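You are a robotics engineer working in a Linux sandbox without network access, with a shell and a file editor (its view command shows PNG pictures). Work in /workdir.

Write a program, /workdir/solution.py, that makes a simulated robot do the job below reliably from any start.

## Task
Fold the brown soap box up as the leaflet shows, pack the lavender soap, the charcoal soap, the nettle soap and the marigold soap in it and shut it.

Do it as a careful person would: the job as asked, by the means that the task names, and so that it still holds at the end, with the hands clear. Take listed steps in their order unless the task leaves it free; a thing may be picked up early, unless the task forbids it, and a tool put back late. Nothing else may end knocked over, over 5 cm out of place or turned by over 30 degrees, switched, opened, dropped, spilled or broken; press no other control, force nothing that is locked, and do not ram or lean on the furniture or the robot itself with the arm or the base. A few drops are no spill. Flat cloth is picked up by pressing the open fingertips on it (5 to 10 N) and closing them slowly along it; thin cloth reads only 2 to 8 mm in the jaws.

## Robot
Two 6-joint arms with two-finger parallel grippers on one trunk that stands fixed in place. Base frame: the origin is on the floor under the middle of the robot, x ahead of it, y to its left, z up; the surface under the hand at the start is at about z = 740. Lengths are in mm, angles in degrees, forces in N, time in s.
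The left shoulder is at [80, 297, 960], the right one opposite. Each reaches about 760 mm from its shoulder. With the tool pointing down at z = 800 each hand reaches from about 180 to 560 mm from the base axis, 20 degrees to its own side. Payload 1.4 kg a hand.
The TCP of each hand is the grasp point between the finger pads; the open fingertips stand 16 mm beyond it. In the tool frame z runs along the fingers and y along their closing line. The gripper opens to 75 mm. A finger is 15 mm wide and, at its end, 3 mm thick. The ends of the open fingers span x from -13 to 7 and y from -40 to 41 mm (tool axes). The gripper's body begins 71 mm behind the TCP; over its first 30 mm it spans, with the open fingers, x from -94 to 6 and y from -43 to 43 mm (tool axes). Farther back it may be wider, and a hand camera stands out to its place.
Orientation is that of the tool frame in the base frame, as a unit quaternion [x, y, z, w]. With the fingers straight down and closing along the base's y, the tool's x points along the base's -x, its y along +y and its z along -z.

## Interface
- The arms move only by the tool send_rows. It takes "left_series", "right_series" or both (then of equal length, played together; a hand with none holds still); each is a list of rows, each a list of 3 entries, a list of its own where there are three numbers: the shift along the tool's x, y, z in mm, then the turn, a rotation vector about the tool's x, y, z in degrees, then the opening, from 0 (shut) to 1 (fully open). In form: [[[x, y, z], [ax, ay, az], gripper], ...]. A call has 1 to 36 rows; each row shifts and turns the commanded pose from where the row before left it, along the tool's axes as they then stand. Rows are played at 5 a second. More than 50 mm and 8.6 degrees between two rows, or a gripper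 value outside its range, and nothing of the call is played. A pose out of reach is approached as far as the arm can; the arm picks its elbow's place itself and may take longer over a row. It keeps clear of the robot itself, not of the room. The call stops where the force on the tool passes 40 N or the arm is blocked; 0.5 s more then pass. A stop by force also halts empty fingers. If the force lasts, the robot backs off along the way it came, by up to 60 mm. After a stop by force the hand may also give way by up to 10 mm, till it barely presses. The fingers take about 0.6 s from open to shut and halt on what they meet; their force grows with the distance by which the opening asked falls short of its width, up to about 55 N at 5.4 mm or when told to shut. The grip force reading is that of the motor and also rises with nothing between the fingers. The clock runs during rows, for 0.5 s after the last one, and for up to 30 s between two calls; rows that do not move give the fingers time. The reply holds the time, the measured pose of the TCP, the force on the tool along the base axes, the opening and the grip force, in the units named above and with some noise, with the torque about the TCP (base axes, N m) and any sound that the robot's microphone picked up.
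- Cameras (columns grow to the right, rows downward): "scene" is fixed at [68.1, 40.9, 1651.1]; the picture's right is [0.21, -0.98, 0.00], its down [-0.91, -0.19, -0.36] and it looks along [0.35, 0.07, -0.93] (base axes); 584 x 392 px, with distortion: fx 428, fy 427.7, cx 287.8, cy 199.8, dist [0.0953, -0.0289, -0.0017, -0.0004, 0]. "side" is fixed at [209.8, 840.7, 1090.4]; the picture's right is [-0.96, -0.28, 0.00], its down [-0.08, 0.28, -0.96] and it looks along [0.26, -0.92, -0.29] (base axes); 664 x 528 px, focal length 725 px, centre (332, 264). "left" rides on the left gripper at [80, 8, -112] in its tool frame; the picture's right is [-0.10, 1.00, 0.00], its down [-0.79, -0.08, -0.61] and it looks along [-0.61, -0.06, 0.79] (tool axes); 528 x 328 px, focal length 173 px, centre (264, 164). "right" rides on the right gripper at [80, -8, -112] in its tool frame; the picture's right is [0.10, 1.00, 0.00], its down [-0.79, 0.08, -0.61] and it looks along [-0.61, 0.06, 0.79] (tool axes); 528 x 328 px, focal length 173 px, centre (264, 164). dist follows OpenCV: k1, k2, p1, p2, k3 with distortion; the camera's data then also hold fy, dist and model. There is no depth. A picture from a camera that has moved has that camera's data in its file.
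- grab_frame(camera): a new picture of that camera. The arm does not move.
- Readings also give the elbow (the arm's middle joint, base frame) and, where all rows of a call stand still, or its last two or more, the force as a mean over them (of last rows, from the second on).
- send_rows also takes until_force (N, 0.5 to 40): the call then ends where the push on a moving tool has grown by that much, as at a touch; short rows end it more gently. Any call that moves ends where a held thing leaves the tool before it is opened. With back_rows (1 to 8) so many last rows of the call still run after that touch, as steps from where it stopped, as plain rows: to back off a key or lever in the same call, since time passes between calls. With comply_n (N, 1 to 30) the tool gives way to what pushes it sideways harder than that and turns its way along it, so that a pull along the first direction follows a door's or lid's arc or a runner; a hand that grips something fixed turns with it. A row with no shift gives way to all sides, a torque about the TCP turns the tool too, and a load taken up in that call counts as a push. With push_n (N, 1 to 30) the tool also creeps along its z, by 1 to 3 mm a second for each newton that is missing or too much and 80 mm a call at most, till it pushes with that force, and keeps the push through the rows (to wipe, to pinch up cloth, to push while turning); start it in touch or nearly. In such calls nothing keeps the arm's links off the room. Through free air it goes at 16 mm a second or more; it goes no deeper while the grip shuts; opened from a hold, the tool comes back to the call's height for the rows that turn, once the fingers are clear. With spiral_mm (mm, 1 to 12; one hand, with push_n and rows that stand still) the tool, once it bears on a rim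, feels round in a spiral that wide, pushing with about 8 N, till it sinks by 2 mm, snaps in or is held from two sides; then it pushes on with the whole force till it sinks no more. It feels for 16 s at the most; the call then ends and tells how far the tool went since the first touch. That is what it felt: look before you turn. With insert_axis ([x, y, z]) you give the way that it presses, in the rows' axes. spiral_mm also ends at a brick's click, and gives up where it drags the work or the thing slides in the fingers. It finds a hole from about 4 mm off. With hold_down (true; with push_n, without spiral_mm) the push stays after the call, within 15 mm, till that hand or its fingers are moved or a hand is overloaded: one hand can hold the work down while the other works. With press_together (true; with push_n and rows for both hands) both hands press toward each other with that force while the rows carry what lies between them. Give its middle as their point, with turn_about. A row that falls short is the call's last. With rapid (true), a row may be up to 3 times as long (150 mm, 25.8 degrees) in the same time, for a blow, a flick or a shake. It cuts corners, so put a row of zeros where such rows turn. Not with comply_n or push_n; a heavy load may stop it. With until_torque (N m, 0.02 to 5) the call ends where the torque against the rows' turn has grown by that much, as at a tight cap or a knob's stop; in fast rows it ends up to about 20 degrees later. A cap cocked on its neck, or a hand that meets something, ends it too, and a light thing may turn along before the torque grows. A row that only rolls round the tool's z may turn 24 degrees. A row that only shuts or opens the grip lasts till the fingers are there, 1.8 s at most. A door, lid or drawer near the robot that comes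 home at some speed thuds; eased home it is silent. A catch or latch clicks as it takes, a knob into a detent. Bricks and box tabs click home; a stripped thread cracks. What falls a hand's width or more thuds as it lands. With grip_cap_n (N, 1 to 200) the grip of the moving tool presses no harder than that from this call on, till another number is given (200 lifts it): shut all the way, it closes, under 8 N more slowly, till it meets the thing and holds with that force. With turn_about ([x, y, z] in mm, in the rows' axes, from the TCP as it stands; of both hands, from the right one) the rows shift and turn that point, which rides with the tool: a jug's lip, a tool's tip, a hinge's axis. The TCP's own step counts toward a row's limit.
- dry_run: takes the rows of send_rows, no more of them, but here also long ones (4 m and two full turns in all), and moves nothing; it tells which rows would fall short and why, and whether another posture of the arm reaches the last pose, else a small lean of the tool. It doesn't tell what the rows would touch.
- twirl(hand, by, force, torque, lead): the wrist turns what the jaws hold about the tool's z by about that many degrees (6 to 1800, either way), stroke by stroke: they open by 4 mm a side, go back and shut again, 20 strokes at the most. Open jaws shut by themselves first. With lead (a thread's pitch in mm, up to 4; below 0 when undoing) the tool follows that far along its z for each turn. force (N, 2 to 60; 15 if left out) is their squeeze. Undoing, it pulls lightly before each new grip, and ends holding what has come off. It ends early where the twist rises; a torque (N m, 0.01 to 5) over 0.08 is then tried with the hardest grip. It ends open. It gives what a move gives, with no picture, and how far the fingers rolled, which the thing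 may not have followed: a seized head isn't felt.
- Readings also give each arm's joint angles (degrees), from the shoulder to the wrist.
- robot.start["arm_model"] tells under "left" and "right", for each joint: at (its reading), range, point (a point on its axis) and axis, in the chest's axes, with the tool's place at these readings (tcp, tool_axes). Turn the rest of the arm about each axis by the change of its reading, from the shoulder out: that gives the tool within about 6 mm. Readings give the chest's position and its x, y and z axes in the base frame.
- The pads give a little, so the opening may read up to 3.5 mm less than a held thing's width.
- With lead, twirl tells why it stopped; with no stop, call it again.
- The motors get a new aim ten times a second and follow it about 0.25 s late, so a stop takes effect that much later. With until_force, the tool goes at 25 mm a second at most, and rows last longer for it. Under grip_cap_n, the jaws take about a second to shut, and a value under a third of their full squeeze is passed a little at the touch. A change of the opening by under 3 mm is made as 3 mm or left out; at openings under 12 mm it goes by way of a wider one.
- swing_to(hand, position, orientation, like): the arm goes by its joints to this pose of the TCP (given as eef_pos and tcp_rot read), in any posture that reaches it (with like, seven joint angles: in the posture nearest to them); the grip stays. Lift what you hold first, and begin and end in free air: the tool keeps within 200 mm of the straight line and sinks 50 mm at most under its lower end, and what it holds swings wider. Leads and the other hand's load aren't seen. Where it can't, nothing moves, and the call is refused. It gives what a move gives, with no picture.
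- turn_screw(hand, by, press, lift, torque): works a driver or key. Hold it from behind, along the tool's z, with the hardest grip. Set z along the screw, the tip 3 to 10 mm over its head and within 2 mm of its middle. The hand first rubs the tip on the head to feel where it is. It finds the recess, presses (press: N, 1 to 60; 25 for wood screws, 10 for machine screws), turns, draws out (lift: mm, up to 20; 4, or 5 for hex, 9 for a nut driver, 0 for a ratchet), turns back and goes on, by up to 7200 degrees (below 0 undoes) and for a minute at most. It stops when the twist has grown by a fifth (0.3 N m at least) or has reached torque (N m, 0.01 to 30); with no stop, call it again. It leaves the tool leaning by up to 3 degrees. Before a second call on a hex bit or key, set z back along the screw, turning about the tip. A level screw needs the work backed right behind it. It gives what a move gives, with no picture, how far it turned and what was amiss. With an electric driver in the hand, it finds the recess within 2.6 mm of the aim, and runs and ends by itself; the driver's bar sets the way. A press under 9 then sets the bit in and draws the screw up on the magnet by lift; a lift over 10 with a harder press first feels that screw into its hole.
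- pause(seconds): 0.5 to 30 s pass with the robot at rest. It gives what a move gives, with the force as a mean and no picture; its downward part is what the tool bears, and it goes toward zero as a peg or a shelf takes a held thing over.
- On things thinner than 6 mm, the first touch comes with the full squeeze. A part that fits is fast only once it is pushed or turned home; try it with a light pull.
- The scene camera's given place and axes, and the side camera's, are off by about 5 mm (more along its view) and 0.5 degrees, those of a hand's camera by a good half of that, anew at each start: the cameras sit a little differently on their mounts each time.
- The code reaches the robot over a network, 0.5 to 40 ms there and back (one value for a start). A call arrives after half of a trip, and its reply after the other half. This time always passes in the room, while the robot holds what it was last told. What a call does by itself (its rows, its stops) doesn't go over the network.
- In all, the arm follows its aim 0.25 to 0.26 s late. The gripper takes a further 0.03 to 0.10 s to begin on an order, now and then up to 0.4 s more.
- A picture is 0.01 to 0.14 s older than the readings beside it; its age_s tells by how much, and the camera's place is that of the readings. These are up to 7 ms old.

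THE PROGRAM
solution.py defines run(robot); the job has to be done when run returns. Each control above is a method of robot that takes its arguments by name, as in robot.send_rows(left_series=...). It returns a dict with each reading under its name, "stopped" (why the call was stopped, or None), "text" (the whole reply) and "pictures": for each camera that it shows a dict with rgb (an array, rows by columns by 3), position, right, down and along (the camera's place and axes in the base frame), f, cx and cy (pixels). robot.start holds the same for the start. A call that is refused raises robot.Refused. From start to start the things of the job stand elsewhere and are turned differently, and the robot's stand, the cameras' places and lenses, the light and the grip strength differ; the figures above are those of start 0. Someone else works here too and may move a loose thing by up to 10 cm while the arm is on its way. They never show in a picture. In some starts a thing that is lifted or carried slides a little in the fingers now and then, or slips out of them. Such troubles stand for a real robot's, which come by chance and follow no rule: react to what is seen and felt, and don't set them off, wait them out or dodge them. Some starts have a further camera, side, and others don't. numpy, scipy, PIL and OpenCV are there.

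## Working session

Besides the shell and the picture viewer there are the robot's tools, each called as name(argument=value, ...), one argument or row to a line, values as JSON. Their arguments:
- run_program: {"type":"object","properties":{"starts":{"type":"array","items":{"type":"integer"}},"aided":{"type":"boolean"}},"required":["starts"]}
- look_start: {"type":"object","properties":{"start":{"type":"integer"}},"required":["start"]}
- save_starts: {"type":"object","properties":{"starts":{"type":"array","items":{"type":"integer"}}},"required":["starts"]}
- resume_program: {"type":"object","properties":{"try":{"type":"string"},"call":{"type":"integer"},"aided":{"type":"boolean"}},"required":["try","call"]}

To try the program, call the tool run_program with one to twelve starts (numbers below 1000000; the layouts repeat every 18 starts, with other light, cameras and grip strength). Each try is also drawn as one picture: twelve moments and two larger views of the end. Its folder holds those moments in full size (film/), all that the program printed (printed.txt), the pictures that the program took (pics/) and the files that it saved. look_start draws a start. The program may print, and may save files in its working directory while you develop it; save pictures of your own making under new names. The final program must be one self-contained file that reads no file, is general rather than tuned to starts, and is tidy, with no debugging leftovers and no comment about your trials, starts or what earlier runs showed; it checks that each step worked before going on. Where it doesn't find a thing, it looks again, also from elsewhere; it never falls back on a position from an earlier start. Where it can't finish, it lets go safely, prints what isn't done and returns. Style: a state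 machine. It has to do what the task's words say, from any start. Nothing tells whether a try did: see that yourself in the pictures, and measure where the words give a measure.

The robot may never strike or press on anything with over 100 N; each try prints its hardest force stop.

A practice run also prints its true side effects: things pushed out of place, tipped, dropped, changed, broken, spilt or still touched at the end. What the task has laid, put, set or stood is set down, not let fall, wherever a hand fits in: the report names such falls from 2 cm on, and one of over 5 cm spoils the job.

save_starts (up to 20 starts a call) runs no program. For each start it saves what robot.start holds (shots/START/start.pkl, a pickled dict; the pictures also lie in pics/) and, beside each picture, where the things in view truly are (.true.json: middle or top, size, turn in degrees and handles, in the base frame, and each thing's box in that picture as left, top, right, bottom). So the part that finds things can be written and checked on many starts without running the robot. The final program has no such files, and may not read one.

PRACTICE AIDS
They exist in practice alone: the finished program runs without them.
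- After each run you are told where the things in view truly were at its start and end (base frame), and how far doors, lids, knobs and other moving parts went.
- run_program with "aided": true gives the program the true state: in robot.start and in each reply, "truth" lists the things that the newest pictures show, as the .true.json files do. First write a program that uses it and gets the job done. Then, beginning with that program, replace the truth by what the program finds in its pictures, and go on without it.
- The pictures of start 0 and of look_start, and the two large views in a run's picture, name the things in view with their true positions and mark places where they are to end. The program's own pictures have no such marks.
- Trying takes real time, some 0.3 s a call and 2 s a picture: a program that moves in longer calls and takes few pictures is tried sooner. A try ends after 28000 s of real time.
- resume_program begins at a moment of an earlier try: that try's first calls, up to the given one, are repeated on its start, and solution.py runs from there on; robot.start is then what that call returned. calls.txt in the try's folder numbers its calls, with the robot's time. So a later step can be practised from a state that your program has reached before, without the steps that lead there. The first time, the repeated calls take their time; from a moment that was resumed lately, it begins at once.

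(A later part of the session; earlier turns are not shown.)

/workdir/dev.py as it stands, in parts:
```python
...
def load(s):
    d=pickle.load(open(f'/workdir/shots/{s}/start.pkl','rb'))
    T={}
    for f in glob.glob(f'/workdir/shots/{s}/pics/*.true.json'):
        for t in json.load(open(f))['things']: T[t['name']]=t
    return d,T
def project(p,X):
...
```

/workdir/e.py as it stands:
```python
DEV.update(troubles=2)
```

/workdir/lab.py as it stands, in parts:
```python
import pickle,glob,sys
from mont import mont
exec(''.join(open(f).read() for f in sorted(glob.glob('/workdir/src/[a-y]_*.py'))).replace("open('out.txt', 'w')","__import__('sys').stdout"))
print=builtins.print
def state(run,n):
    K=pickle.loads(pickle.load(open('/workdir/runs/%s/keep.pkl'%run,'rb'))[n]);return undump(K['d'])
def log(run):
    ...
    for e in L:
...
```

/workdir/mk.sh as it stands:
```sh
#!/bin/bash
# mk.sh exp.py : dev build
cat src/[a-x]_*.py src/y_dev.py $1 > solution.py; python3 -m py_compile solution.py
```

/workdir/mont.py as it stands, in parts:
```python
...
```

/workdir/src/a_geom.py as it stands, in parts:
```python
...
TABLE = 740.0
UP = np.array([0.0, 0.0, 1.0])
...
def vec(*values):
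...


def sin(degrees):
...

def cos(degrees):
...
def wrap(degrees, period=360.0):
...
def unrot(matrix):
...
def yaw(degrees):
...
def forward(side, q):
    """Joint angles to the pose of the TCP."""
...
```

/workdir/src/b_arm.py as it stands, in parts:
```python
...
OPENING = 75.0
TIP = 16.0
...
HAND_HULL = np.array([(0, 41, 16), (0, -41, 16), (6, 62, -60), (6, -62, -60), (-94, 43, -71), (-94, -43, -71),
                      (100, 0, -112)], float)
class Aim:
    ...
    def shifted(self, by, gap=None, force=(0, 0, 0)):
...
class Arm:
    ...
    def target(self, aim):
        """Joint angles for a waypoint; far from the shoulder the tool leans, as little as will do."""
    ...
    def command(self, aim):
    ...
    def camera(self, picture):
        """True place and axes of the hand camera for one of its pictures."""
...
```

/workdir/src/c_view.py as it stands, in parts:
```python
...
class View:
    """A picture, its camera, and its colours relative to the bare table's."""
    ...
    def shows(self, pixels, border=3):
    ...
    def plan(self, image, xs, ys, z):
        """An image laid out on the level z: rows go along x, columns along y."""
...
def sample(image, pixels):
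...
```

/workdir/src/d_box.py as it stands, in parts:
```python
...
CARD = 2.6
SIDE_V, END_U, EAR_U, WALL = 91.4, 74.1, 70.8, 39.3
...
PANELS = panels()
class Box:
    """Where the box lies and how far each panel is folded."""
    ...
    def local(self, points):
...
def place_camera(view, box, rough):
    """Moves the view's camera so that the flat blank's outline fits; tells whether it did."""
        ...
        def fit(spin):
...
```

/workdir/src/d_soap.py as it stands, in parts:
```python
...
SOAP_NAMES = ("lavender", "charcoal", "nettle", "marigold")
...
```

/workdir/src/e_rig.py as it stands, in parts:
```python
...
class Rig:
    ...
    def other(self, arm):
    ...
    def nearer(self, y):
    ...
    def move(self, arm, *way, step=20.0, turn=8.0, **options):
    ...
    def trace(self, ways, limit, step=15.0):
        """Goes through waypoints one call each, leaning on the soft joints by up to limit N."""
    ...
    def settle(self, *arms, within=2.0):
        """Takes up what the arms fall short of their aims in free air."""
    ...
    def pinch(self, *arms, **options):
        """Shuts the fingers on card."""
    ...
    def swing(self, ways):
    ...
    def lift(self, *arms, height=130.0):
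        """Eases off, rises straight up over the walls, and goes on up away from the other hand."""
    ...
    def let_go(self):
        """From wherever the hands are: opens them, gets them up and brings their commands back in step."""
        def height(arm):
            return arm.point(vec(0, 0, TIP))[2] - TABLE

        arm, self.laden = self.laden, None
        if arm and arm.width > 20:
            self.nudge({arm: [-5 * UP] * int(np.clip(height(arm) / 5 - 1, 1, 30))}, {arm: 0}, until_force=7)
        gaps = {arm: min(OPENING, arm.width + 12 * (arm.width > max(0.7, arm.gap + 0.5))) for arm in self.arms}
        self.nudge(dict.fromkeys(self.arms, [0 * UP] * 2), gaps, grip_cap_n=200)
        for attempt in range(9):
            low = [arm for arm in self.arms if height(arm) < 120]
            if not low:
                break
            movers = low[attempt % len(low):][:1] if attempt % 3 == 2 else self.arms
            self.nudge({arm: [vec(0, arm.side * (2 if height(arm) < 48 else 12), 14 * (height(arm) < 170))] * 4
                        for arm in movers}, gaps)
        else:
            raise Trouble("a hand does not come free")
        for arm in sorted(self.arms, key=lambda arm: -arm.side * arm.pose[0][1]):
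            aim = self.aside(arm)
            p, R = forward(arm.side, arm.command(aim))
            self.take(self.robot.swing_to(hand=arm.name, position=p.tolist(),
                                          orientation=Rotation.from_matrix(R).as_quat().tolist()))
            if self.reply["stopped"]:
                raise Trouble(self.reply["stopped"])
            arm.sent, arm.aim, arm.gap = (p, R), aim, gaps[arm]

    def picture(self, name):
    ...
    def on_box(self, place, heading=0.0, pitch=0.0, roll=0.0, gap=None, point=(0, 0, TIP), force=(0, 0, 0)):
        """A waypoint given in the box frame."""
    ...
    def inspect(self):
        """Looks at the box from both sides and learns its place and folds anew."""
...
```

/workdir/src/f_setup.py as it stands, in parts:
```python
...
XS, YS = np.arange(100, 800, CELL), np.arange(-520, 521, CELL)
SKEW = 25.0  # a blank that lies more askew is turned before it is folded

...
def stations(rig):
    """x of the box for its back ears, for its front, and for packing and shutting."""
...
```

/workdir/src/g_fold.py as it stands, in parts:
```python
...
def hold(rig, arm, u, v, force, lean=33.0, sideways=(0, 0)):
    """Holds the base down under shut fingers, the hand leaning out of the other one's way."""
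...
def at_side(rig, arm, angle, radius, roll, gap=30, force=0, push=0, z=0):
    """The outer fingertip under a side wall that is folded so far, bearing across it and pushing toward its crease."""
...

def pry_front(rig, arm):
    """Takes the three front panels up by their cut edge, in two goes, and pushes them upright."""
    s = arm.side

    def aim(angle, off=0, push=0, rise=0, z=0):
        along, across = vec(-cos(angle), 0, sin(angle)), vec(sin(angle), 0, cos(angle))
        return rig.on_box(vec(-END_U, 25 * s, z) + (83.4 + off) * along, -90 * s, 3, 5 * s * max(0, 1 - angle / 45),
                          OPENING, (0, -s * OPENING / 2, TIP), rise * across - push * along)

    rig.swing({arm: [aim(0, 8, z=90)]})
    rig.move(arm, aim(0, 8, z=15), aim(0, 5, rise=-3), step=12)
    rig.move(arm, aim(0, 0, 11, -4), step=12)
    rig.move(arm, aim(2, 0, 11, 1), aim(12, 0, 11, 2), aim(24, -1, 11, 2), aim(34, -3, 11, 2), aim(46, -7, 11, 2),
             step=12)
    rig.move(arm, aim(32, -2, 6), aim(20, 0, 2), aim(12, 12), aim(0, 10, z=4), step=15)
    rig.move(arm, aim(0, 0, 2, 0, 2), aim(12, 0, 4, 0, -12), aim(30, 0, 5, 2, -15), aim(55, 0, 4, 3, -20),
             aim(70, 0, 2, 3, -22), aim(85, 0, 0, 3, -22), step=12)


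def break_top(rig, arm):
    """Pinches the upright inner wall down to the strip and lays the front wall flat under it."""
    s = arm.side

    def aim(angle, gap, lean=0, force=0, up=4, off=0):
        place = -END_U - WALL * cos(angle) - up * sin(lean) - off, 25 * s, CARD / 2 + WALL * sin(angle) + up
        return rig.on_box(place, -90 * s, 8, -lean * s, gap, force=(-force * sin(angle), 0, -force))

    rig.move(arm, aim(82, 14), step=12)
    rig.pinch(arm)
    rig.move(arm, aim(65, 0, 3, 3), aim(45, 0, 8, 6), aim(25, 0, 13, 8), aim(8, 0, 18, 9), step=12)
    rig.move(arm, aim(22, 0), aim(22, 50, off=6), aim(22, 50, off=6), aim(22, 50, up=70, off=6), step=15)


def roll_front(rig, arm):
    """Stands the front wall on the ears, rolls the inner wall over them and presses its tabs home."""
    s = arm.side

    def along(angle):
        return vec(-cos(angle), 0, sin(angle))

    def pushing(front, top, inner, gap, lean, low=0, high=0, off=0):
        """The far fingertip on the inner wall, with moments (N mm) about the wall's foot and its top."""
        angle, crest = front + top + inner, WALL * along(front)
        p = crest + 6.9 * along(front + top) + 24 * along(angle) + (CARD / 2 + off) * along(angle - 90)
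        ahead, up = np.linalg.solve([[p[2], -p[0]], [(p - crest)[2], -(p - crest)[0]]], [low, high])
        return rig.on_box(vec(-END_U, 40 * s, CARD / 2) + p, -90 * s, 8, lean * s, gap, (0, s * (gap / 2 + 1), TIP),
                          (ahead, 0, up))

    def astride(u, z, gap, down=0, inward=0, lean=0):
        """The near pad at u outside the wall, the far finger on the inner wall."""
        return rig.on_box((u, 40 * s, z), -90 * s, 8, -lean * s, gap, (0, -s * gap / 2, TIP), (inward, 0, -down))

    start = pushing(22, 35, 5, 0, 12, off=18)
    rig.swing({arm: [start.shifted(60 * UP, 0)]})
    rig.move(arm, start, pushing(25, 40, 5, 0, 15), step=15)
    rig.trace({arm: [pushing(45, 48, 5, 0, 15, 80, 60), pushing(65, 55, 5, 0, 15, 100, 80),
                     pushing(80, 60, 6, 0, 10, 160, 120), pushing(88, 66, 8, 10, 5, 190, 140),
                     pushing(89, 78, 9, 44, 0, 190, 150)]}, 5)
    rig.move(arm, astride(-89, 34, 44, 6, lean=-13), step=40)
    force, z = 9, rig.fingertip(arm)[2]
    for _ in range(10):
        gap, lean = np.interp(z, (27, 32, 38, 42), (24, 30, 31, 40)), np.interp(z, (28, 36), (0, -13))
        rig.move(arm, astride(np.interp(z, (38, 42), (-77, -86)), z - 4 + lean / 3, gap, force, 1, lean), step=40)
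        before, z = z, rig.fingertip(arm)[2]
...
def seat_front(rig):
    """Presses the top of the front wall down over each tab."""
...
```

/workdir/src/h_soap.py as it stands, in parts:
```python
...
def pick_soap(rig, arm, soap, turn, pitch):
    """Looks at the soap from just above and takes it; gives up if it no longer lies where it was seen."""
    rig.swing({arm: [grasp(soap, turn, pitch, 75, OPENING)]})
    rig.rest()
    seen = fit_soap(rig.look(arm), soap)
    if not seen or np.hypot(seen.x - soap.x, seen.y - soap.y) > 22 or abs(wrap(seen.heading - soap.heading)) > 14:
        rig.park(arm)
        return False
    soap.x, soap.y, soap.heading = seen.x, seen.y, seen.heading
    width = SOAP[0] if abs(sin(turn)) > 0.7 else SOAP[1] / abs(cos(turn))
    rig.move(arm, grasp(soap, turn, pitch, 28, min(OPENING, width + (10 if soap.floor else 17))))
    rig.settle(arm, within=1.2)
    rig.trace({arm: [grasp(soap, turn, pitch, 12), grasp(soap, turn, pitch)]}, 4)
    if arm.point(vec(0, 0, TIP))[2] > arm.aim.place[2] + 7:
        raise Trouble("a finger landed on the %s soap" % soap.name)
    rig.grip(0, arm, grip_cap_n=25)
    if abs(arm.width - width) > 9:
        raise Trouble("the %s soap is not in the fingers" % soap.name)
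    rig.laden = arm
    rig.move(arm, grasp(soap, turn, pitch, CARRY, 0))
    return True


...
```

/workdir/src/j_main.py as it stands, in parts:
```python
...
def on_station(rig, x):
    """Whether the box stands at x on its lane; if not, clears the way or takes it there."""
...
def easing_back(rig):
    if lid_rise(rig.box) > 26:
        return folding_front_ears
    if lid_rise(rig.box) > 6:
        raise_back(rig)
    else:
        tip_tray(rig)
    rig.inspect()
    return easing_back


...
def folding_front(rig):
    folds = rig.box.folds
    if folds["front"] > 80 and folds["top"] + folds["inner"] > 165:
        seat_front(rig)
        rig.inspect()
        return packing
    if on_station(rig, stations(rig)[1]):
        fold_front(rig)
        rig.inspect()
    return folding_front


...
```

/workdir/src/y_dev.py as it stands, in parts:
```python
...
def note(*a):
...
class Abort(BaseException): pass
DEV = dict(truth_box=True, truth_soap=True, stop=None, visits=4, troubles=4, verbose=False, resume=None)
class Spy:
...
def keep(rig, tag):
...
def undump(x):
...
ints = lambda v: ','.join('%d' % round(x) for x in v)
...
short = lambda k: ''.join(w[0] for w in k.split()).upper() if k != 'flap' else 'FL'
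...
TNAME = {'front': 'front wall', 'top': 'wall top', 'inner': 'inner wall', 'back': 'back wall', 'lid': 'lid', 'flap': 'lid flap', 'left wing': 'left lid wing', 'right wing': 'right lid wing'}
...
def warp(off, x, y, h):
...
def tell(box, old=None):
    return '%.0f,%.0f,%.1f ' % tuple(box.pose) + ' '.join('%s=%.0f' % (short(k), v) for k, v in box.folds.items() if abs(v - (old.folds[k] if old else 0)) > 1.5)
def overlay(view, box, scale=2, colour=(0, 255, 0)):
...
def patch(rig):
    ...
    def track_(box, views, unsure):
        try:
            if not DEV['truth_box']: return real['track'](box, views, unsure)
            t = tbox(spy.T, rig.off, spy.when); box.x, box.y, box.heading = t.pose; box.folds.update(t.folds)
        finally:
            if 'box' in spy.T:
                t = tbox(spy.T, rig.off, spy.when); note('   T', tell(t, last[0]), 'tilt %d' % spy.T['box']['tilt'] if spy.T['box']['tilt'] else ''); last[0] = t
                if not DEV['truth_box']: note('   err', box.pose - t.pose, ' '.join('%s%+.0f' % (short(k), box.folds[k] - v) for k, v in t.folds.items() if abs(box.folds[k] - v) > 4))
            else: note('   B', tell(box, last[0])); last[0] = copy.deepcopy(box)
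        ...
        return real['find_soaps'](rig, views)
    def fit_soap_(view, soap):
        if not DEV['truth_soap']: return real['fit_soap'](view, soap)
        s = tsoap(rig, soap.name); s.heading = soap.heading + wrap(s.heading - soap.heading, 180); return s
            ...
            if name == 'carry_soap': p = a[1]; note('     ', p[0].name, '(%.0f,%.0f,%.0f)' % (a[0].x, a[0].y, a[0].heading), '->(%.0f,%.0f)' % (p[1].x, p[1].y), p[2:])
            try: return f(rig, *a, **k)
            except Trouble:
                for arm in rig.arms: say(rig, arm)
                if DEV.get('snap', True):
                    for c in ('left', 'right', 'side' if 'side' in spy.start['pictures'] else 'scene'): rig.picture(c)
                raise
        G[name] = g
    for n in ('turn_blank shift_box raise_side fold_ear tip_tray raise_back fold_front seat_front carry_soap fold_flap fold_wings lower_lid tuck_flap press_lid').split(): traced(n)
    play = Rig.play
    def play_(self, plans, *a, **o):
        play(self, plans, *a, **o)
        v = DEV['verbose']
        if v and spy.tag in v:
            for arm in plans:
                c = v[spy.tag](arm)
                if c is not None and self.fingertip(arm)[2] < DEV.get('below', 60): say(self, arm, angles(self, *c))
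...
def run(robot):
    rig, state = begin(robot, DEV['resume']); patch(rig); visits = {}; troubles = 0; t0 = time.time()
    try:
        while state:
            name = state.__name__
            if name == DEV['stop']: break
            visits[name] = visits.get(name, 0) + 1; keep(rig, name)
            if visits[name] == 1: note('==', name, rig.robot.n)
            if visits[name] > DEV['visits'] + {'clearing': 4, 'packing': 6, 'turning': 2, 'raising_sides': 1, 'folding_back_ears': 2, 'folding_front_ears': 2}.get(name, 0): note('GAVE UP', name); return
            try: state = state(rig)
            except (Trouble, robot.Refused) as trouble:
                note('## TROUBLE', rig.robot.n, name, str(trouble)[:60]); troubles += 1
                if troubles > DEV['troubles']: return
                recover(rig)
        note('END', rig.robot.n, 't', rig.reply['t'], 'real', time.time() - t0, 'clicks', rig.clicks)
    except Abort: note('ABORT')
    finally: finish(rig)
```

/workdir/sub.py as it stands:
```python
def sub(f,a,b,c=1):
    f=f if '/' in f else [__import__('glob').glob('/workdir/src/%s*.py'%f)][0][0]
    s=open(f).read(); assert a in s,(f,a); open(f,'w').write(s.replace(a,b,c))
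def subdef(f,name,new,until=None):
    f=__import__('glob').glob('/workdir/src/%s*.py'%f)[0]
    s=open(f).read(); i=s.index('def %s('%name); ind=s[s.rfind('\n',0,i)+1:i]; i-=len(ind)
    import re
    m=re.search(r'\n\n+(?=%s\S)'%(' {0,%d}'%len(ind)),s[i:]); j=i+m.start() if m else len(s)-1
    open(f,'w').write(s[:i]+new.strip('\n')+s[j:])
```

View /workdir/v/a.png

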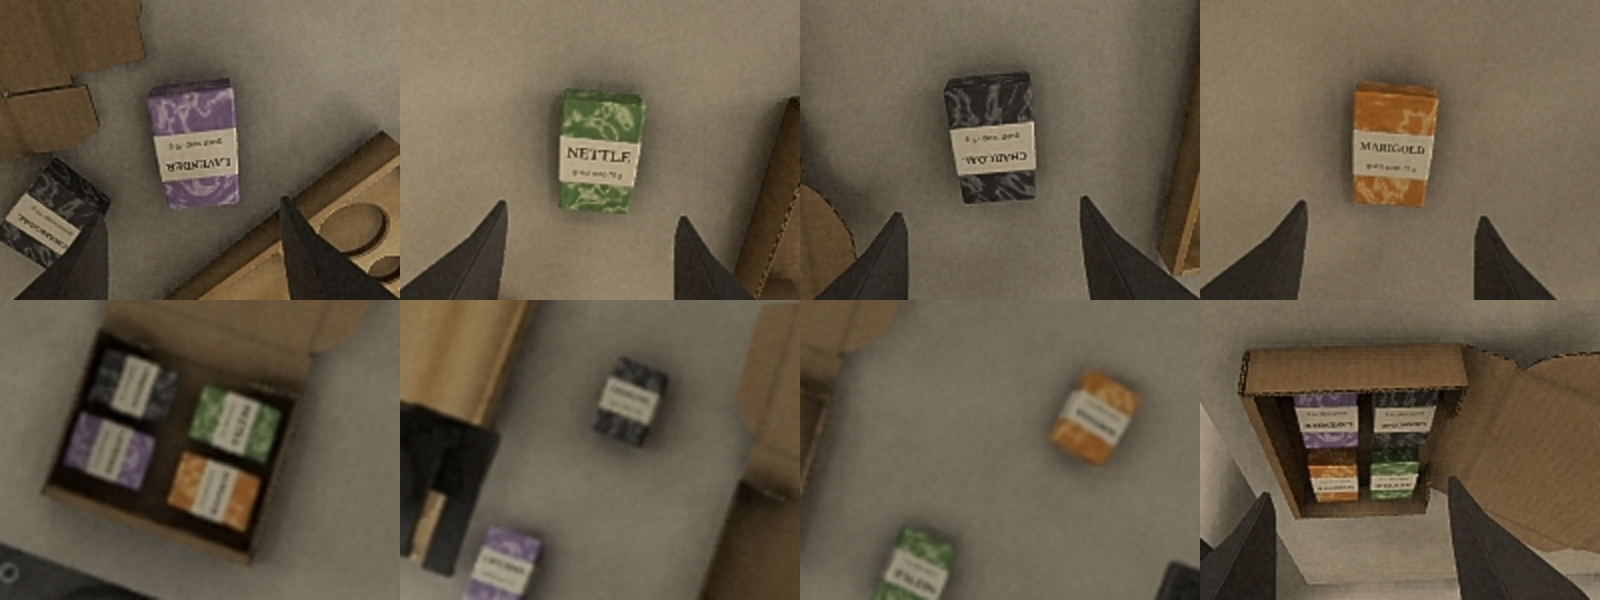

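```bash
cd /workdir; python3 - <<'E'
from lab import *
import dev
np.set_printoptions(precision=2)
S={n:[] for n in SOAP_NAMES+('band',)}
prof=[]
def add(v,t,n):
    R=yaw(t['yaw']); c=vec(*t['centre'][:2],t['foot_top_z'][1])
    g=lambda us:np.array([(u,w,0) for u in us for w in np.arange(-14,15,2)])@R.T+c
    for key,us in ((n,[-27,-25,-23,23,25,27]),('band',[-6,-3,0,3,6])):
        p=v.project(g(us))
        if v.shows(p).all(): S[key].append([np.median(sample(im,p)) for im in (v.warm,v.green,v.grey)])
import os
for s in range(18):
    d,T=dev.load(s)
    v=View(d['pictures']['scene'])
    # align by band
    for n in SOAP_NAMES:
        if n+' soap' in T:
            t=dict(T[n+' soap']); add(v,t,n)
for k,v in S.items(): print(k,len(v),np.percentile(v,[10,50,90],axis=0).T.round(2).tolist())
S={n:[] for n in SOAP_NAMES+('band',)}
for r in ('072_start12','072_start9','072_start3','071_start4'):
  for e in log(r):
    if e['cam'] in('left','right') and e['tag']=='carry_soap':
        arm=undump(e['arms'])[e['cam']=='right']; v=View(e['pic'],arm.camera(e['pic']))
        for n in SOAP_NAMES:
            if n+' soap' in e['seen'] and np.linalg.norm(v.position[:2]-e['T'][n+' soap']['centre'][:2])<130: add(v,e['T'][n+' soap'],n)
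for k,v in S.items(): print(k,len(v),np.percentile(v,[10,50,90],axis=0).T.round(2).tolist())
e={e['n']:e for e in log('072_start12')}[482]; arm=undump(e['arms'])[1]; v=View(e['pic'],arm.camera(e['pic'])); t=e['T']['marigold soap']
us=np.arange(-42,43,1.5); print((sample(v.warm,v.project(np.c_[us,0*us+15,0*us]@yaw(t['yaw']).T+vec(*t['centre'][:2],764)))).round(1).tolist())
E
```

```text
lavender 18 [[-0.21, -0.16, -0.04], [-0.21, -0.15, -0.01], [0.32, 0.83, 0.97]]
charcoal 18 [[-0.09, -0.05, 0.02], [-0.02, -0.01, -0.0], [0.23, 0.34, 0.5]]
nettle 18 [[-0.03, 0.08, 0.1], [0.01, 0.19, 0.24], [0.59, 0.66, 1.04]]
marigold 18 [[-0.04, 0.45, 0.73], [-0.01, 0.05, 0.09], [0.35, 0.68, 0.78]]
band 72 [[-0.05, 0.01, 0.05], [-0.01, 0.0, 0.02], [0.26, 0.97, 1.21]]
lavender 3 [[-0.24, -0.22, -0.2], [-0.25, -0.23, -0.21], [0.75, 0.85, 0.89]]
charcoal 2 [[-0.11, -0.1, -0.09], [-0.03, -0.02, -0.02], [0.38, 0.41, 0.45]]
nettle 3 [[0.07, 0.07, 0.08], [0.21, 0.21, 0.22], [0.77, 0.78, 0.83]]
marigold 1 [[0.84, 0.84, 0.84], [0.11, 0.11, 0.11], [0.83, 0.83, 0.83]]
band 9 [[-0.01, 0.0, 0.02], [0.0, 0.01, 0.01], [1.09, 1.17, 1.3]]
[0.10000000149011612, 0.30000001192092896, 0.6000000238418579, 0.8999999761581421, 1.100000023841858, 0.8999999761581421, 1.0, 1.100000023841858, 1.0, 1.0, 0.6000000238418579, 0.6000000238418579, 0.699999988079071, 0.800000011920929, 0.8999999761581421, 0.8999999761581421, 0.800000011920929, 0.6000000238418579, 0.30000001192092896, 0.10000000149011612, 0.0, -0.0, -0.0, 0.0, 0.0, 0.10000000149011612, -0.0, -0.0, -0.0, -0.0, -0.0, -0.0, 0.0, 0.0, -0.0, 0.0, 0.20000000298023224, 0.699999988079071, 1.0, 1.0, 1.0, 1.0, 1.0, 1.0, 1.0, 1.0, 1.0, 0.8999999761581421, 0.800000011920929, 0.4000000059604645, 0.20000000298023224, 0.10000000149011612, 0.0, 0.0, -0.0, -0.0, -0.0]
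```

```bash
cd /workdir; cat > src/d_soap.py <<'E'


# ---------------------------------------------------------------- the soaps

SOAP, BAND = vec(68, 46, 24), 27.0
SOAP_NAMES = ("lavender", "charcoal", "nettle", "marigold")


class Soap:
    """A bar of soap lying flat; floor is the height of its underside over the table."""

    def __init__(self, name, x, y, heading, floor=0.0):
        self.name, self.x, self.y, self.heading, self.floor = name, x, y, heading, floor

    def at(self, points):
        return np.asarray(points, float) @ yaw(self.heading).T + [self.x, self.y, TABLE + self.floor]

    def outline(self, margin=0.0):
        return self.at(np.array([(1, 1, 0), (1, -1, 0), (-1, -1, 0), (-1, 1, 0)]) * (SOAP / 2 + margin))


def soap_colour(view, name):
    """From 0 to 1, how much each pixel looks like that soap, or like the paper band round it."""
    warm, green, grey = view.warm, view.green, view.grey
    tests = {"lavender": (-(green + 0.03) / 0.13, (0.12 - warm) / 0.15),
             "charcoal": ((0.72 - grey) / 0.25, (0.14 - warm) / 0.12, (0.12 - abs(green)) / 0.05),
             "nettle": ((green - 0.04) / 0.12, (0.45 - warm) / 0.15, (warm + 0.2) / 0.1),
             "marigold": ((warm - 0.35) / 0.35, (grey - 0.25) / 0.2, (green + 0.03) / 0.06),
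             "band": ((grey - 0.5) / 0.3, (0.3 - abs(warm)) / 0.15, (0.12 - abs(green)) / 0.06)}
    return np.clip(np.min(tests[name], 0), 0, 1).astype(np.float32)


def spot_soap(view, name, xs, ys):
    """The likeliest rough place for a soap: two coloured ends, a band between them, and other things around."""
    cell = xs[1] - xs[0]
    colour, band = (cv2.GaussianBlur(view.plan(soap_colour(view, key), xs, ys, TABLE + SOAP[2]), (0, 0), 3 / cell)
                    for key in (name, "band"))
    cells = np.argwhere((cv2.GaussianBlur(colour, (0, 0), 20 / cell) > 0.12) & (band > 0.3))
    ends = [(u, v) for u in (24, -24) for v in (14, -14)]
    middle = [(u, v) for u in (6, -6) for v in (14, 0, -14)]
    around = [(u * a, v * b) for u, v in ((50, 14), (25, 38), (46, 35)) for a in (1, -1) for b in (1, -1)]
    best = 0.0, None
    for heading in np.arange(-90, 90, 7.5) if len(cells) else ():
        def read(image, probes):
            return sample(image, (cells[:, None] + probes @ yaw(heading)[:2, :2].T / cell)[..., ::-1])

        score = (np.prod(read(colour, ends) + 0.02, 1) ** 0.35 * read(band, middle).mean(1)
                 * (1 - read(colour, around).mean(1)) ** 2)
        if score.max() > best[0]:
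            i, j = cells[score.argmax()]
            best = score.max(), Soap(name, xs[i], ys[j], heading)
    return best


def refine_soap(view, soap):
    """Moves a roughly placed soap onto the edges of its ends and of its band; tells how sharply they fit."""
    colour, light = soap_colour(view, soap.name), np.clip(view.grey, 0.4, 1.1) / 0.7
    half, top = SOAP / 2, SOAP[2]
    reach = max(1.5, 1.3 * view.local(soap.at((0, 0, top)))[2] / view.picture["f"])
    eye = (view.position - soap.at((0, 0, 0))) @ yaw(soap.heading)
    across, inside, outside, paper = np.linspace(-19, 19, 12), [], [], []
    for sign in (1, -1):
        end, flank = (0 if sign * eye[axis] > half[axis] else top for axis in (0, 1))
        for points, outward, on_band in (
                ([(sign * BAND / 2, v, top) for v in across], (-sign, 0, 0), False),
                ([(sign * half[0], v, end) for v in across[::2]], (sign, 0, 0), False),
                ([(u, sign * half[1], flank) for u in np.r_[-31:-16:3, 19:32:3]], (0, sign, 0), False),
                ([(u, sign * half[1], top) for u in np.linspace(-11, 11, 8)], (0, sign, 0), True)):
            inside += list(points - reach * vec(*outward))
            outside += list(points + reach * vec(*outward))
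            paper += [on_band] * len(points)

    def contrast(pose):
        soap.x, soap.y, soap.heading = pose
        near, far = view.project(soap.at([inside, outside]))
        return np.where(paper, sample(light, near) - sample(light, far), sample(colour, near) - sample(colour, far)).mean()

    pose = vec(soap.x, soap.y, soap.heading)
    moves = np.array([(a, b, 2 * c) for a in (0, -1, 1) for b in (0, -1, 1) for c in (0, -1, 1)])
    for step in (2.5, 2.5, 1.5, 1, 0.5, 0.5, 0.25):
        pose = max(pose + step * moves, key=contrast)
    return contrast(pose)


def see_soap(view, name, xs, ys, box):
    """A soap as the view shows it within that part of the table, and how surely; or None."""
    score, soap = spot_soap(view, name, xs, ys)
    if score < 0.2:
        return 0.0, None
    u, v, _ = box.local((soap.x, soap.y, 0))
    soap.floor = CARD * (abs(u) < END_U and abs(v) < SIDE_V)
    return score * refine_soap(view, soap), soap


def find_soaps(rig, views):
    """The soaps that the views show, by name."""
    xs, ys, found = np.arange(rig.edge, 790, 3.0), np.arange(-520, 520, 3.0), {}
    for name in SOAP_NAMES:
        score, soap = max((see_soap(view, name, xs, ys, rig.box) for view in views), key=lambda seen: seen[0])
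        if score > 0.12:
            found[name] = soap
    return found


def fit_soap(rig, view, soap):
    """The soap as a close view shows it near where it was, or None."""
    near = np.arange(-90, 90, 2.0)
    score, seen = see_soap(view, soap.name, soap.x + near, soap.y + near, rig.box)
    if score > 0.12:
        seen.heading = soap.heading + wrap(seen.heading - soap.heading, 180)
        return seen
E
sed -i 's/seen = fit_soap(rig.look(arm), soap)/seen = fit_soap(rig, rig.look(arm), soap)/' src/h_soap.py
sed -i "s/def fit_soap_(view, soap):/def fit_soap_(rig, view, soap):/; s/real\['fit_soap'\](view, soap)/real['fit_soap'](rig, view, soap)/" src/y_dev.py
cat > ts.py <<'E'
from lab import *
import dev,time
def test(v,T,box,tag,off=None,edge=150):
    xs, ys = np.arange(edge, 790, 3.0), np.arange(-520, 520, 3.0); o=[]
    for n in SOAP_NAMES:
        sc,s=see_soap(v,n,xs,ys,box); t=T.get(n+' soap')
        if s is None: o.append('%s -'%n[0]); continue
        if not t: o.append('%s %.2f ?'%(n[0],sc)); continue
        x,y,h=warp(off,*t['centre'][:2],t['yaw']) if off else (*t['centre'][:2],t['yaw'])
        e=vec(s.x-x,s.y-y,wrap(s.heading-h,180))
        o.append('%s %.2f '%(n[0],sc)+('FALSE(%d,%d)'%(s.x,s.y) if np.hypot(*e[:2])>25 else ints(e)))
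    print(tag,' | '.join(o))
if __name__=='__main__':
  for a in sys.argv[1:]:
    if a=='shots':
        for s in range(18):
            d,T=dev.load(s); v=View(d['pictures']['scene']); b=T['brown soap box']; box=Box(*b['centre'][:2],wrap(b['yaw']+90)); ok=place_camera(v,box,False); test(v,T,box,'%d %s'%(s,'' if ok else 'nocal'))
    else:
        K=pickle.load(open('/workdir/runs/%s/keep.pkl'%a,'rb')); d=undump(pickle.loads(K[max(K)])['d']); L=log(a)
        for i,e in enumerate(L):
            if not e['box'] or e['scene'] is None: continue
            if e['cam']=='scene' and L[i-1]['n']!=e['n']-2: v=View(e['pic'],e['scene'])
            elif e['cam'] in('left','right') and e['tag']=='carry_soap' and min(abs(x['n']-e['n']) for x in L if x is not e)>1: v=View(e['pic'],undump(e['arms'])[e['cam']=='right'].camera(e['pic']))
            else: continue
            test(v,e['T'],undump(e['box']),'%s %d %s'%(a,e['n'],e['cam']),d.get('off'),d['edge'])
E
export OMP_NUM_THREADS=1 OPENBLAS_NUM_THREADS=1; time python3 ts.py shots 072_start12
```

```text
0  l 0.75 2,1,0 | c 0.06 FALSE(439,-70) | n 0.84 -2,-1,-1 | m -
1  l 0.81 2,1,0 | c 0.51 3,-2,-1 | n 0.86 -2,-2,-2 | m 0.37 -4,-3,0
2  l 0.74 -1,1,0 | c 0.38 -1,2,2 | n 0.80 2,-1,0 | m -
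3  l 0.77 -2,1,0 | c 0.05 FALSE(366,166) | n 0.86 2,1,0 | m 0.68 2,-2,0
4  l - | c 0.35 0,0,0 | n - | m 0.60 -1,-2,0
5  l 0.57 1,3,1 | c 0.54 1,1,0 | n 0.84 0,-2,0 | m 0.62 0,-1,0
6  l - | c 0.47 4,-2,-2 | n - | m -
7  l 0.77 0,0,2 | c 0.09 FALSE(343,316) | n 0.72 -1,-3,0 | m 0.18 0,-3,0
8  l 0.79 -1,2,0 | c 0.07 FALSE(378,171) | n 0.81 0,-1,0 | m 0.21 0,-2,0
9  l 0.74 2,2,0 | c 0.04 FALSE(296,-167) | n - | m 0.27 -1,-2,4
10  l 0.39 -1,2,2 | c 0.08 FALSE(369,130) | n - | m 0.62 1,-1,0
11  l 0.76 1,3,0 | c - | n 0.26 -4,-2,-2 | m -
12  l 0.12 -1,2,4 | c 0.05 FALSE(243,270) | n - | m 0.51 2,0,0
13  l - | c 0.06 FALSE(450,182) | n 0.83 1,-1,0 | m 0.43 -1,-2,2
14  l - | c 0.42 0,2,0 | n 0.84 0,-2,-1 | m 0.64 1,-2,0
15  l - | c - | n 0.83 -2,-3,-1 | m -
16  l - | c - | n - | m -
17  l 0.69 -2,3,0 | c 0.36 0,2,1 | n 0.82 0,-2,0 | m 0.55 0,-3,1
072_start12 42 scene l 0.79 -1,3,1 | c 0.49 0,1,2 | n 0.80 1,-2,0 | m 0.55 2,0,0
072_start12 43 scene l 0.78 -1,3,1 | c 0.47 0,1,2 | n 0.78 1,-2,0 | m 0.54 2,0,0
072_start12 46 left l 0.81 -2,0,1 | c 0.18 -4,0,1 | n - | m -
072_start12 61 scene l 0.80 -2,3,0 | c 0.50 -1,1,0 | n 0.79 1,-2,0 | m 0.53 1,-1,0
072_start12 407 scene l 0.79 -2,3,0 | c 0.48 -1,1,2 | n 0.84 1,-2,0 | m 0.54 1,-1,0
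072_start12 410 right l - | c 0.26 -6,-1,-3 | n 0.85 0,0,0 | m -
072_start12 432 scene l 0.80 -2,3,0 | c 0.48 -1,1,1 | n 0.78 0,0,0 | m 0.54 1,-1,0
072_start12 435 left l - | c 0.42 -3,1,0 | n - | m -
072_start12 456 scene l 0.79 -2,3,0 | c 0.72 0,1,0 | n 0.75 0,0,0 | m 0.54 1,0,0
072_start12 459 left l 0.83 -3,2,0 | c 0.24 -4,2,2 | n 0.47 -4,3,0 | m -
072_start12 479 scene l 0.86 0,0,-1 | c 0.78 0,1,0 | n 0.78 0,0,0 | m 0.54 1,0,1
072_start12 482 right l - | c - | n - | m 0.52 -1,1,1
072_start12 505 scene l 0.86 0,0,0 | c 0.78 0,1,0 | n 0.85 0,0,0 | m 0.61 0,0,0
real	0m17.451s
user	0m16.082s
sys	0m1.281s
```

```bash
cd /workdir; sed -i 's/        if score > 0.12:/        if score > 0.2:/; s/    if score > 0.12:/    if score > 0.18:/' src/d_soap.py; python3 - <<'E'
from lab import *
import dev
def mk(run,n):
    rig=object.__new__(Rig); rig.__dict__.update(state(run,n)); rig.left,rig.right=rig.arms; return rig
def hull(arm,aim):
    p,R=forward(arm.side,arm.command(aim)); h=p+HAND_HULL@R.T; i=h[:,0].argmin(); return i,h[i].round()
def leadmm(arm,aim):
    a=forward(arm.side,arm.command(aim)); b=forward(arm.side,arm.target(aim)); return round(np.linalg.norm(a[0]-b[0])),round(np.linalg.norm(unrot(a[1].T@b[1]))),(arm.command(aim)-arm.target(aim)).round()
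r=mk('072_start3',90); print(hull(r.left,at_side(r,r.left,0,31,40,force=-1,push=3,z=1)),hull(r.left,at_side(r,r.left,20,56,40)),hull(r.left,at_side(r,r.left,0,50,40,force=-2,z=1)))
for run,n,s,ok in (('072_start3',69,0,0),('072_start12',149,1,0),('072_start12',85,0,1),('072_start9',71,0,1),('072_start9',110,1,1)):
    r=mk(run,n); a=r.arms[s]
    print(run,ok,[leadmm(a,at_side(r,a,*x)) for x in ((0,WALL,8,46,-3,15),(2,WALL,8,46,2,16),(18,WALL,8,46,8,15))])
r=mk('072_start9',71)
for s in range(18):
    d,T=dev.load(s); b=T['brown soap box']; r.box=Box(*b['centre'][:2],wrap(b['yaw']+90))
    print(s,r.box.pose,[min(hull(a,at_side(r,a,*x))[1][0] for x in ((0,31,40,30,-1,3,1),(0,50,40,30,-2,0,1),(2,WALL,8,46,2,16))) for a in r.arms])
E
```

```text
(np.int64(6), array([181.,  55., 849.])) (np.int64(6), array([166.,  81., 865.])) (np.int64(6), array([165.,  81., 843.]))
072_start3 0 [(118, 24, array([  1.,  -1.,  -4., -18.,  -5.,   3.])), (135, 27, array([  1.,  -3.,  -5., -19.,  -7.,   4.])), (142, 29, array([  1.,  -3.,  -5., -20.,  -7.,   4.]))]
072_start12 0 [(102, 21, array([  2.,  -1.,  -3., -15.,  -9.,   3.])), (119, 24, array([  3.,  -2.,  -4., -16., -10.,   4.])), (126, 26, array([  3.,  -3.,  -4., -17., -11.,   4.]))]
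072_start12 1 [(69, 14, array([  4.,   1.,   0.,  -2., -14.,   3.])), (76, 16, array([  4.,  -1.,  -0.,  -1., -15.,   4.])), (81, 16, array([  5.,  -1.,  -1.,  -1., -16.,   4.]))]
072_start9 1 [(76, 17, array([  3.,  -0.,  -2.,  -9., -13.,   3.])), (85, 18, array([  3.,  -1.,  -2.,  -9., -14.,   4.])), (90, 19, array([  4.,  -2.,  -2.,  -9., -15.,   4.]))]
072_start9 1 [(79, 17, array([  4.,  -0.,  -2.,  -9., -12.,   3.])), (92, 19, array([  4.,  -2.,  -2.,  -9., -14.,   4.])), (98, 20, array([  4.,  -2.,  -3.,  -9., -14.,   4.]))]
0 [325.  96.   8.] [np.float64(196.0), np.float64(234.0)]
1 [368.  81. -10.] [np.float64(287.0), np.float64(221.0)]
2 [ 318. -109.   19.] [np.float64(154.0), np.float64(236.0)]
3 [341. -75.  23.] [np.float64(165.0), np.float64(266.0)]
4 [309. -66.   4.] [np.float64(194.0), np.float64(213.0)]
5 [433. -65.  11.] [np.float64(292.0), np.float64(337.0)]
6 [381. -82.   6.] [np.float64(258.0), np.float64(283.0)]
7 [480.  54. -84.] [np.float64(423.0), np.float64(245.0)]
8 [430. -37.   0.] [np.float64(329.0), np.float64(320.0)]
9 [374.  34.   4.] [np.float64(259.0), np.float64(277.0)]
10 [312. -22. -12.] [np.float64(242.0), np.float64(161.0)]
11 [378. -70.  13.] [np.float64(231.0), np.float64(288.0)]
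12 [403.  59. -38.] [np.float64(370.0), np.float64(185.0)]
13 [420.  43. -10.] [np.float64(336.0), np.float64(274.0)]
14 [372. -44.   8.] [np.float64(242.0), np.float64(279.0)]
15 [414. -55.  -2.] [np.float64(319.0), np.float64(297.0)]
16 [312. -43.  11.] [np.float64(172.0), np.float64(227.0)]
17 [475. -24.   4.] [np.float64(359.0), np.float64(368.0)]
```

```bash
cd /workdir; python3 - <<'E'
from sub import *
sub('f_','SKEW = 25.0','SKEW = 11.5')
sub('g_','''def pry_front(rig, arm):
    """Takes the three front panels up by their cut edge, in two goes, and pushes them upright."""
    s = arm.side
''','''def front_hands(rig, force):
    """Has the farther hand hold the base down, and gives the nearer one for the work on the front."""
    arm = rig.nearer(rig.box.y)
    rig.unsure = {"front": (-5, 100), "top": (-10, 110), "inner": (-10, 130)}
    hold(rig, rig.other(arm), 15, -37 * arm.side, force, 32, (-force / 5, 0))
    return arm


def front_folds(box):
    """The front wall's angle, and how far the inner wall is bent against it."""
    return box.folds["front"], box.folds["top"] + box.folds["inner"]


def pry_front(rig):
    """Takes the three front panels up by their cut edge, in two goes; the weakest of their creases gives."""
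    arm = front_hands(rig, 26)
    s = arm.side
''')
sub('g_','''             aim(70, 0, 2, 3, -22), aim(85, 0, 0, 3, -22), step=12)
''','''             aim(70, 0, 2, 3, -22), aim(80, 0, 0, 3, -22), step=12)
    rig.move(arm, aim(55, 0, z=-16), aim(40, 14, z=-12))
    rig.box.folds["front"] = 35
    rig.lift(arm, rig.other(arm))
''')
subdef('g_','break_top','''
def knead_front(rig):
    """Stands the inner wall up, pinches it down to the strip, and works both creases of the front wall by it."""
    arm = front_hands(rig, 26)
    s, (front, bend) = arm.side, front_folds(rig.box)
    upright = np.clip(front + (1 if bend < 25 else 0.3) * (86 - front - bend), 8, 82)

    def at_edge(share, off=0, force=0):
        """The near pad on the cut edge, so far on the way to upright."""
        wall, inner = front + share * (upright - front), min(86, front + bend + share * (86 - front - bend))
        place = (-END_U - WALL * cos(wall) - 46 * cos(inner) - off, 25 * s,
                 max(5, WALL * sin(wall) + 44 * sin(inner) - 17))
        return rig.on_box(place, -90 * s, 8, 0, OPENING, (0, -s * OPENING / 2, TIP),
                          (force * sin(inner), 0, force * cos(inner)))

    def aim(angle, gap, lean=0, lift=0, press=0, up=4, off=0):
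        place = -END_U - WALL * cos(angle) - up * sin(lean) - off, 25 * s, CARD / 2 + WALL * sin(angle) + up
        force = lift * vec(sin(angle - 25), 0, cos(angle + 25)) - press * vec(sin(angle), 0, 1)
        return rig.on_box(place, -90 * s, 8, -lean * s, gap, force=force)

    rig.swing({arm: [at_edge(0, 12).shifted(60 * UP, OPENING)]})
    rig.move(arm, at_edge(0, 12), step=15)
    rig.settle(arm)
    rig.move(arm, at_edge(0, 0, 1), *[at_edge(share, 0, 3) for share in (0.3, 0.6, 1)], aim(upright, 14), step=12)
    rig.pinch(arm)
    if upright < 65:
        rig.trace({arm: [aim(angle, 0, 15, lift) for angle, lift in ((35, 6), (50, 9), (65, 9), (80, 7))
                         if angle > upright]}, 4)
    rig.move(arm, aim(65, 0, 3, 0, 3), aim(45, 0, 8, 0, 6), aim(25, 0, 13, 0, 8), aim(8, 0, 18, 0, 9), step=12)
    rig.move(arm, aim(22, 0), aim(22, 50, off=6), aim(22, 50, off=6), aim(22, 50, up=70, off=6), step=15)
    rig.box.folds.update({"front": 20, "top": 38, "inner": 4})
    rig.lift(arm, rig.other(arm))
''')
sub('g_','lift * vec(sin(angle - 25), 0, cos(angle + 25))','lift * vec(sin(angle + 20), 0, cos(angle + 20))')
sub('g_','''def roll_front(rig, arm):
    """Stands the front wall on the ears, rolls the inner wall over them and presses its tabs home."""
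    s = arm.side
''','''def roll_front(rig):
    """Stands the front wall on the ears, rolls the inner wall over them and presses its tabs home."""
    arm = front_hands(rig, 14)
    s, (front, bend) = arm.side, front_folds(rig.box)
''')
sub('g_','''    start = pushing(22, 35, 5, 0, 12, off=18)
    rig.swing({arm: [start.shifted(60 * UP, 0)]})
    rig.move(arm, start, pushing(25, 40, 5, 0, 15), step=15)
''','''    front, bend = min(front, 35), min(bend, 45)
    start = pushing(front, bend, 0, 0, 12, off=10 + 22 * cos(front + bend))
    rig.swing({arm: [start.shifted(60 * UP, 0)]})
    rig.move(arm, start, pushing(front + 3, bend + 5, 0, 0, 15), step=15)
''')
sub('g_','''             grip_cap_n=200)


def fold_front''','''             grip_cap_n=200)
    rig.box.folds.update({"front": 89, "top": 82, "inner": 98})
    rig.lift(arm, rig.other(arm))


def fold_front''')
subdef('g_','fold_front','@@')
sub('g_','@@\n\n\n','')
subdef('j_','folding_front','''
def raising_front(rig):
    if front_is_locked(rig.box):
        return seating_front
    if sum(front_folds(rig.box)) > 28:
        return kneading_front
    if on_station(rig, stations(rig)[1]):
        pry_front(rig)
        rig.inspect()
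    return raising_front


def kneading_front(rig):
    if not on_station(rig, stations(rig)[1]):
        return kneading_front
    knead_front(rig)
    rig.inspect()
    front, bend = front_folds(rig.box)
    return rolling_front if front > 8 and bend > 22 else raising_front


def rolling_front(rig):
    if not on_station(rig, stations(rig)[1]):
        return rolling_front
    roll_front(rig)
    rig.inspect()
    return raising_front


def seating_front(rig):
    seat_front(rig)
    rig.inspect()
    return packing if front_is_locked(rig.box) else raising_front
''')
sub('j_','    return folding_front\n','    return raising_front\n')
sub('g_','''def pry_front(rig):''','''def front_is_locked(box):
    front, bend = front_folds(box)
    return front > 80 and bend > 160


def pry_front(rig):''')
sub('y_','fold_front seat_front','pry_front knead_front roll_front seat_front')
sub('y_',"truth_box=True, truth_soap=True","truth_box=False, truth_soap=False")
sub('y_',"""note('   T', tell(t, last[0]), 'tilt %d' % spy.T['box']['tilt'] if spy.T['box']['tilt'] else ''); last[0] = t
                if not DEV['truth_box']: note('   err', box.pose - t.pose, ' '.join('%s%+.0f' % (short(k), box.folds[k] - v) for k, v in t.folds.items() if abs(box.folds[k] - v) > 4))""",
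"""fresh = [k for k in PANELS if spy.when.get(TNAME.get(k, k), -9) > spy.n - 4]
                for k in PANELS:
                    if k not in fresh: t.folds[k] = box.folds[k] if abs(box.folds[k] - t.folds[k]) > 14 else t.folds[k]
                e = box.pose - t.pose; d = {k: box.folds[k] - v for k, v in t.folds.items()}; d['top'] += d.pop('inner')
                err = (ints(e) + ' ' if (abs(e) > (3.5, 3.5, 1.8)).any() else '') + ' '.join('%s%+.0f' % (short(k), v) for k, v in d.items() if abs(v) > 12.5)
                note('   T', tell(t, last[0]), 'tilt %d' % spy.T['box']['tilt'] if spy.T['box']['tilt'] else '', 'ERR ' + err if err else ''); last[0] = t""")
sub('y_',"'%.0f,%.0f,%.1f ' % tuple(box.pose)","'%.0f,%.0f,%.0f ' % tuple(box.pose)")
sub('y_',"(old.folds[k] if old else 0)) > 1.5","(old.folds[k] if old else 0)) > 3.5")
sub('y_',"            if visits[name] == 1: note('==', name, rig.robot.n)\n","")
sub('y_',"'folding_front_ears': 2}","'folding_front_ears': 2, 'raising_front': 3}")
E
sed -n '/^def raising_front/,/^def packing/p' src/j_main.py | head -20; cat > outs.sh <<'E'
#!/bin/bash
# outs.sh NNN [starts]: print out.txt of a batch
for D in $(ls -d runs/$1_start${2:-*}/ | sort -V); do echo "#### $D"; cat $D/out.txt 2>/dev/null| sed "s/\.0\b//g; s/  */ /g; s/(the readings are from after the stop)//" | cut -c1-${W:-220} | awk '{ if ($1=="T"||$1=="B"||$1=="left"||$1=="right") printf " %s",$0; else printf "\n%s",$0 } END {print ""}' | sed "s/  */ /g"; tail -4 $D/printed.txt | cut -c1-300; done
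E
echo "DEV.update(troubles=3)" > e.py; ./mk.sh e.py
```

```text
def raising_front(rig):
    if front_is_locked(rig.box):
        return seating_front
    if sum(front_folds(rig.box)) > 28:
        return kneading_front
    if on_station(rig, stations(rig)[1]):
        pry_front(rig)
        rig.inspect()
    return raising_front


def kneading_front(rig):
    if not on_station(rig, stations(rig)[1]):
        return kneading_front
    knead_front(rig)
    rig.inspect()
    front, bend = front_folds(rig.box)
    return rolling_front if front > 8 and bend > 22 else raising_front
```

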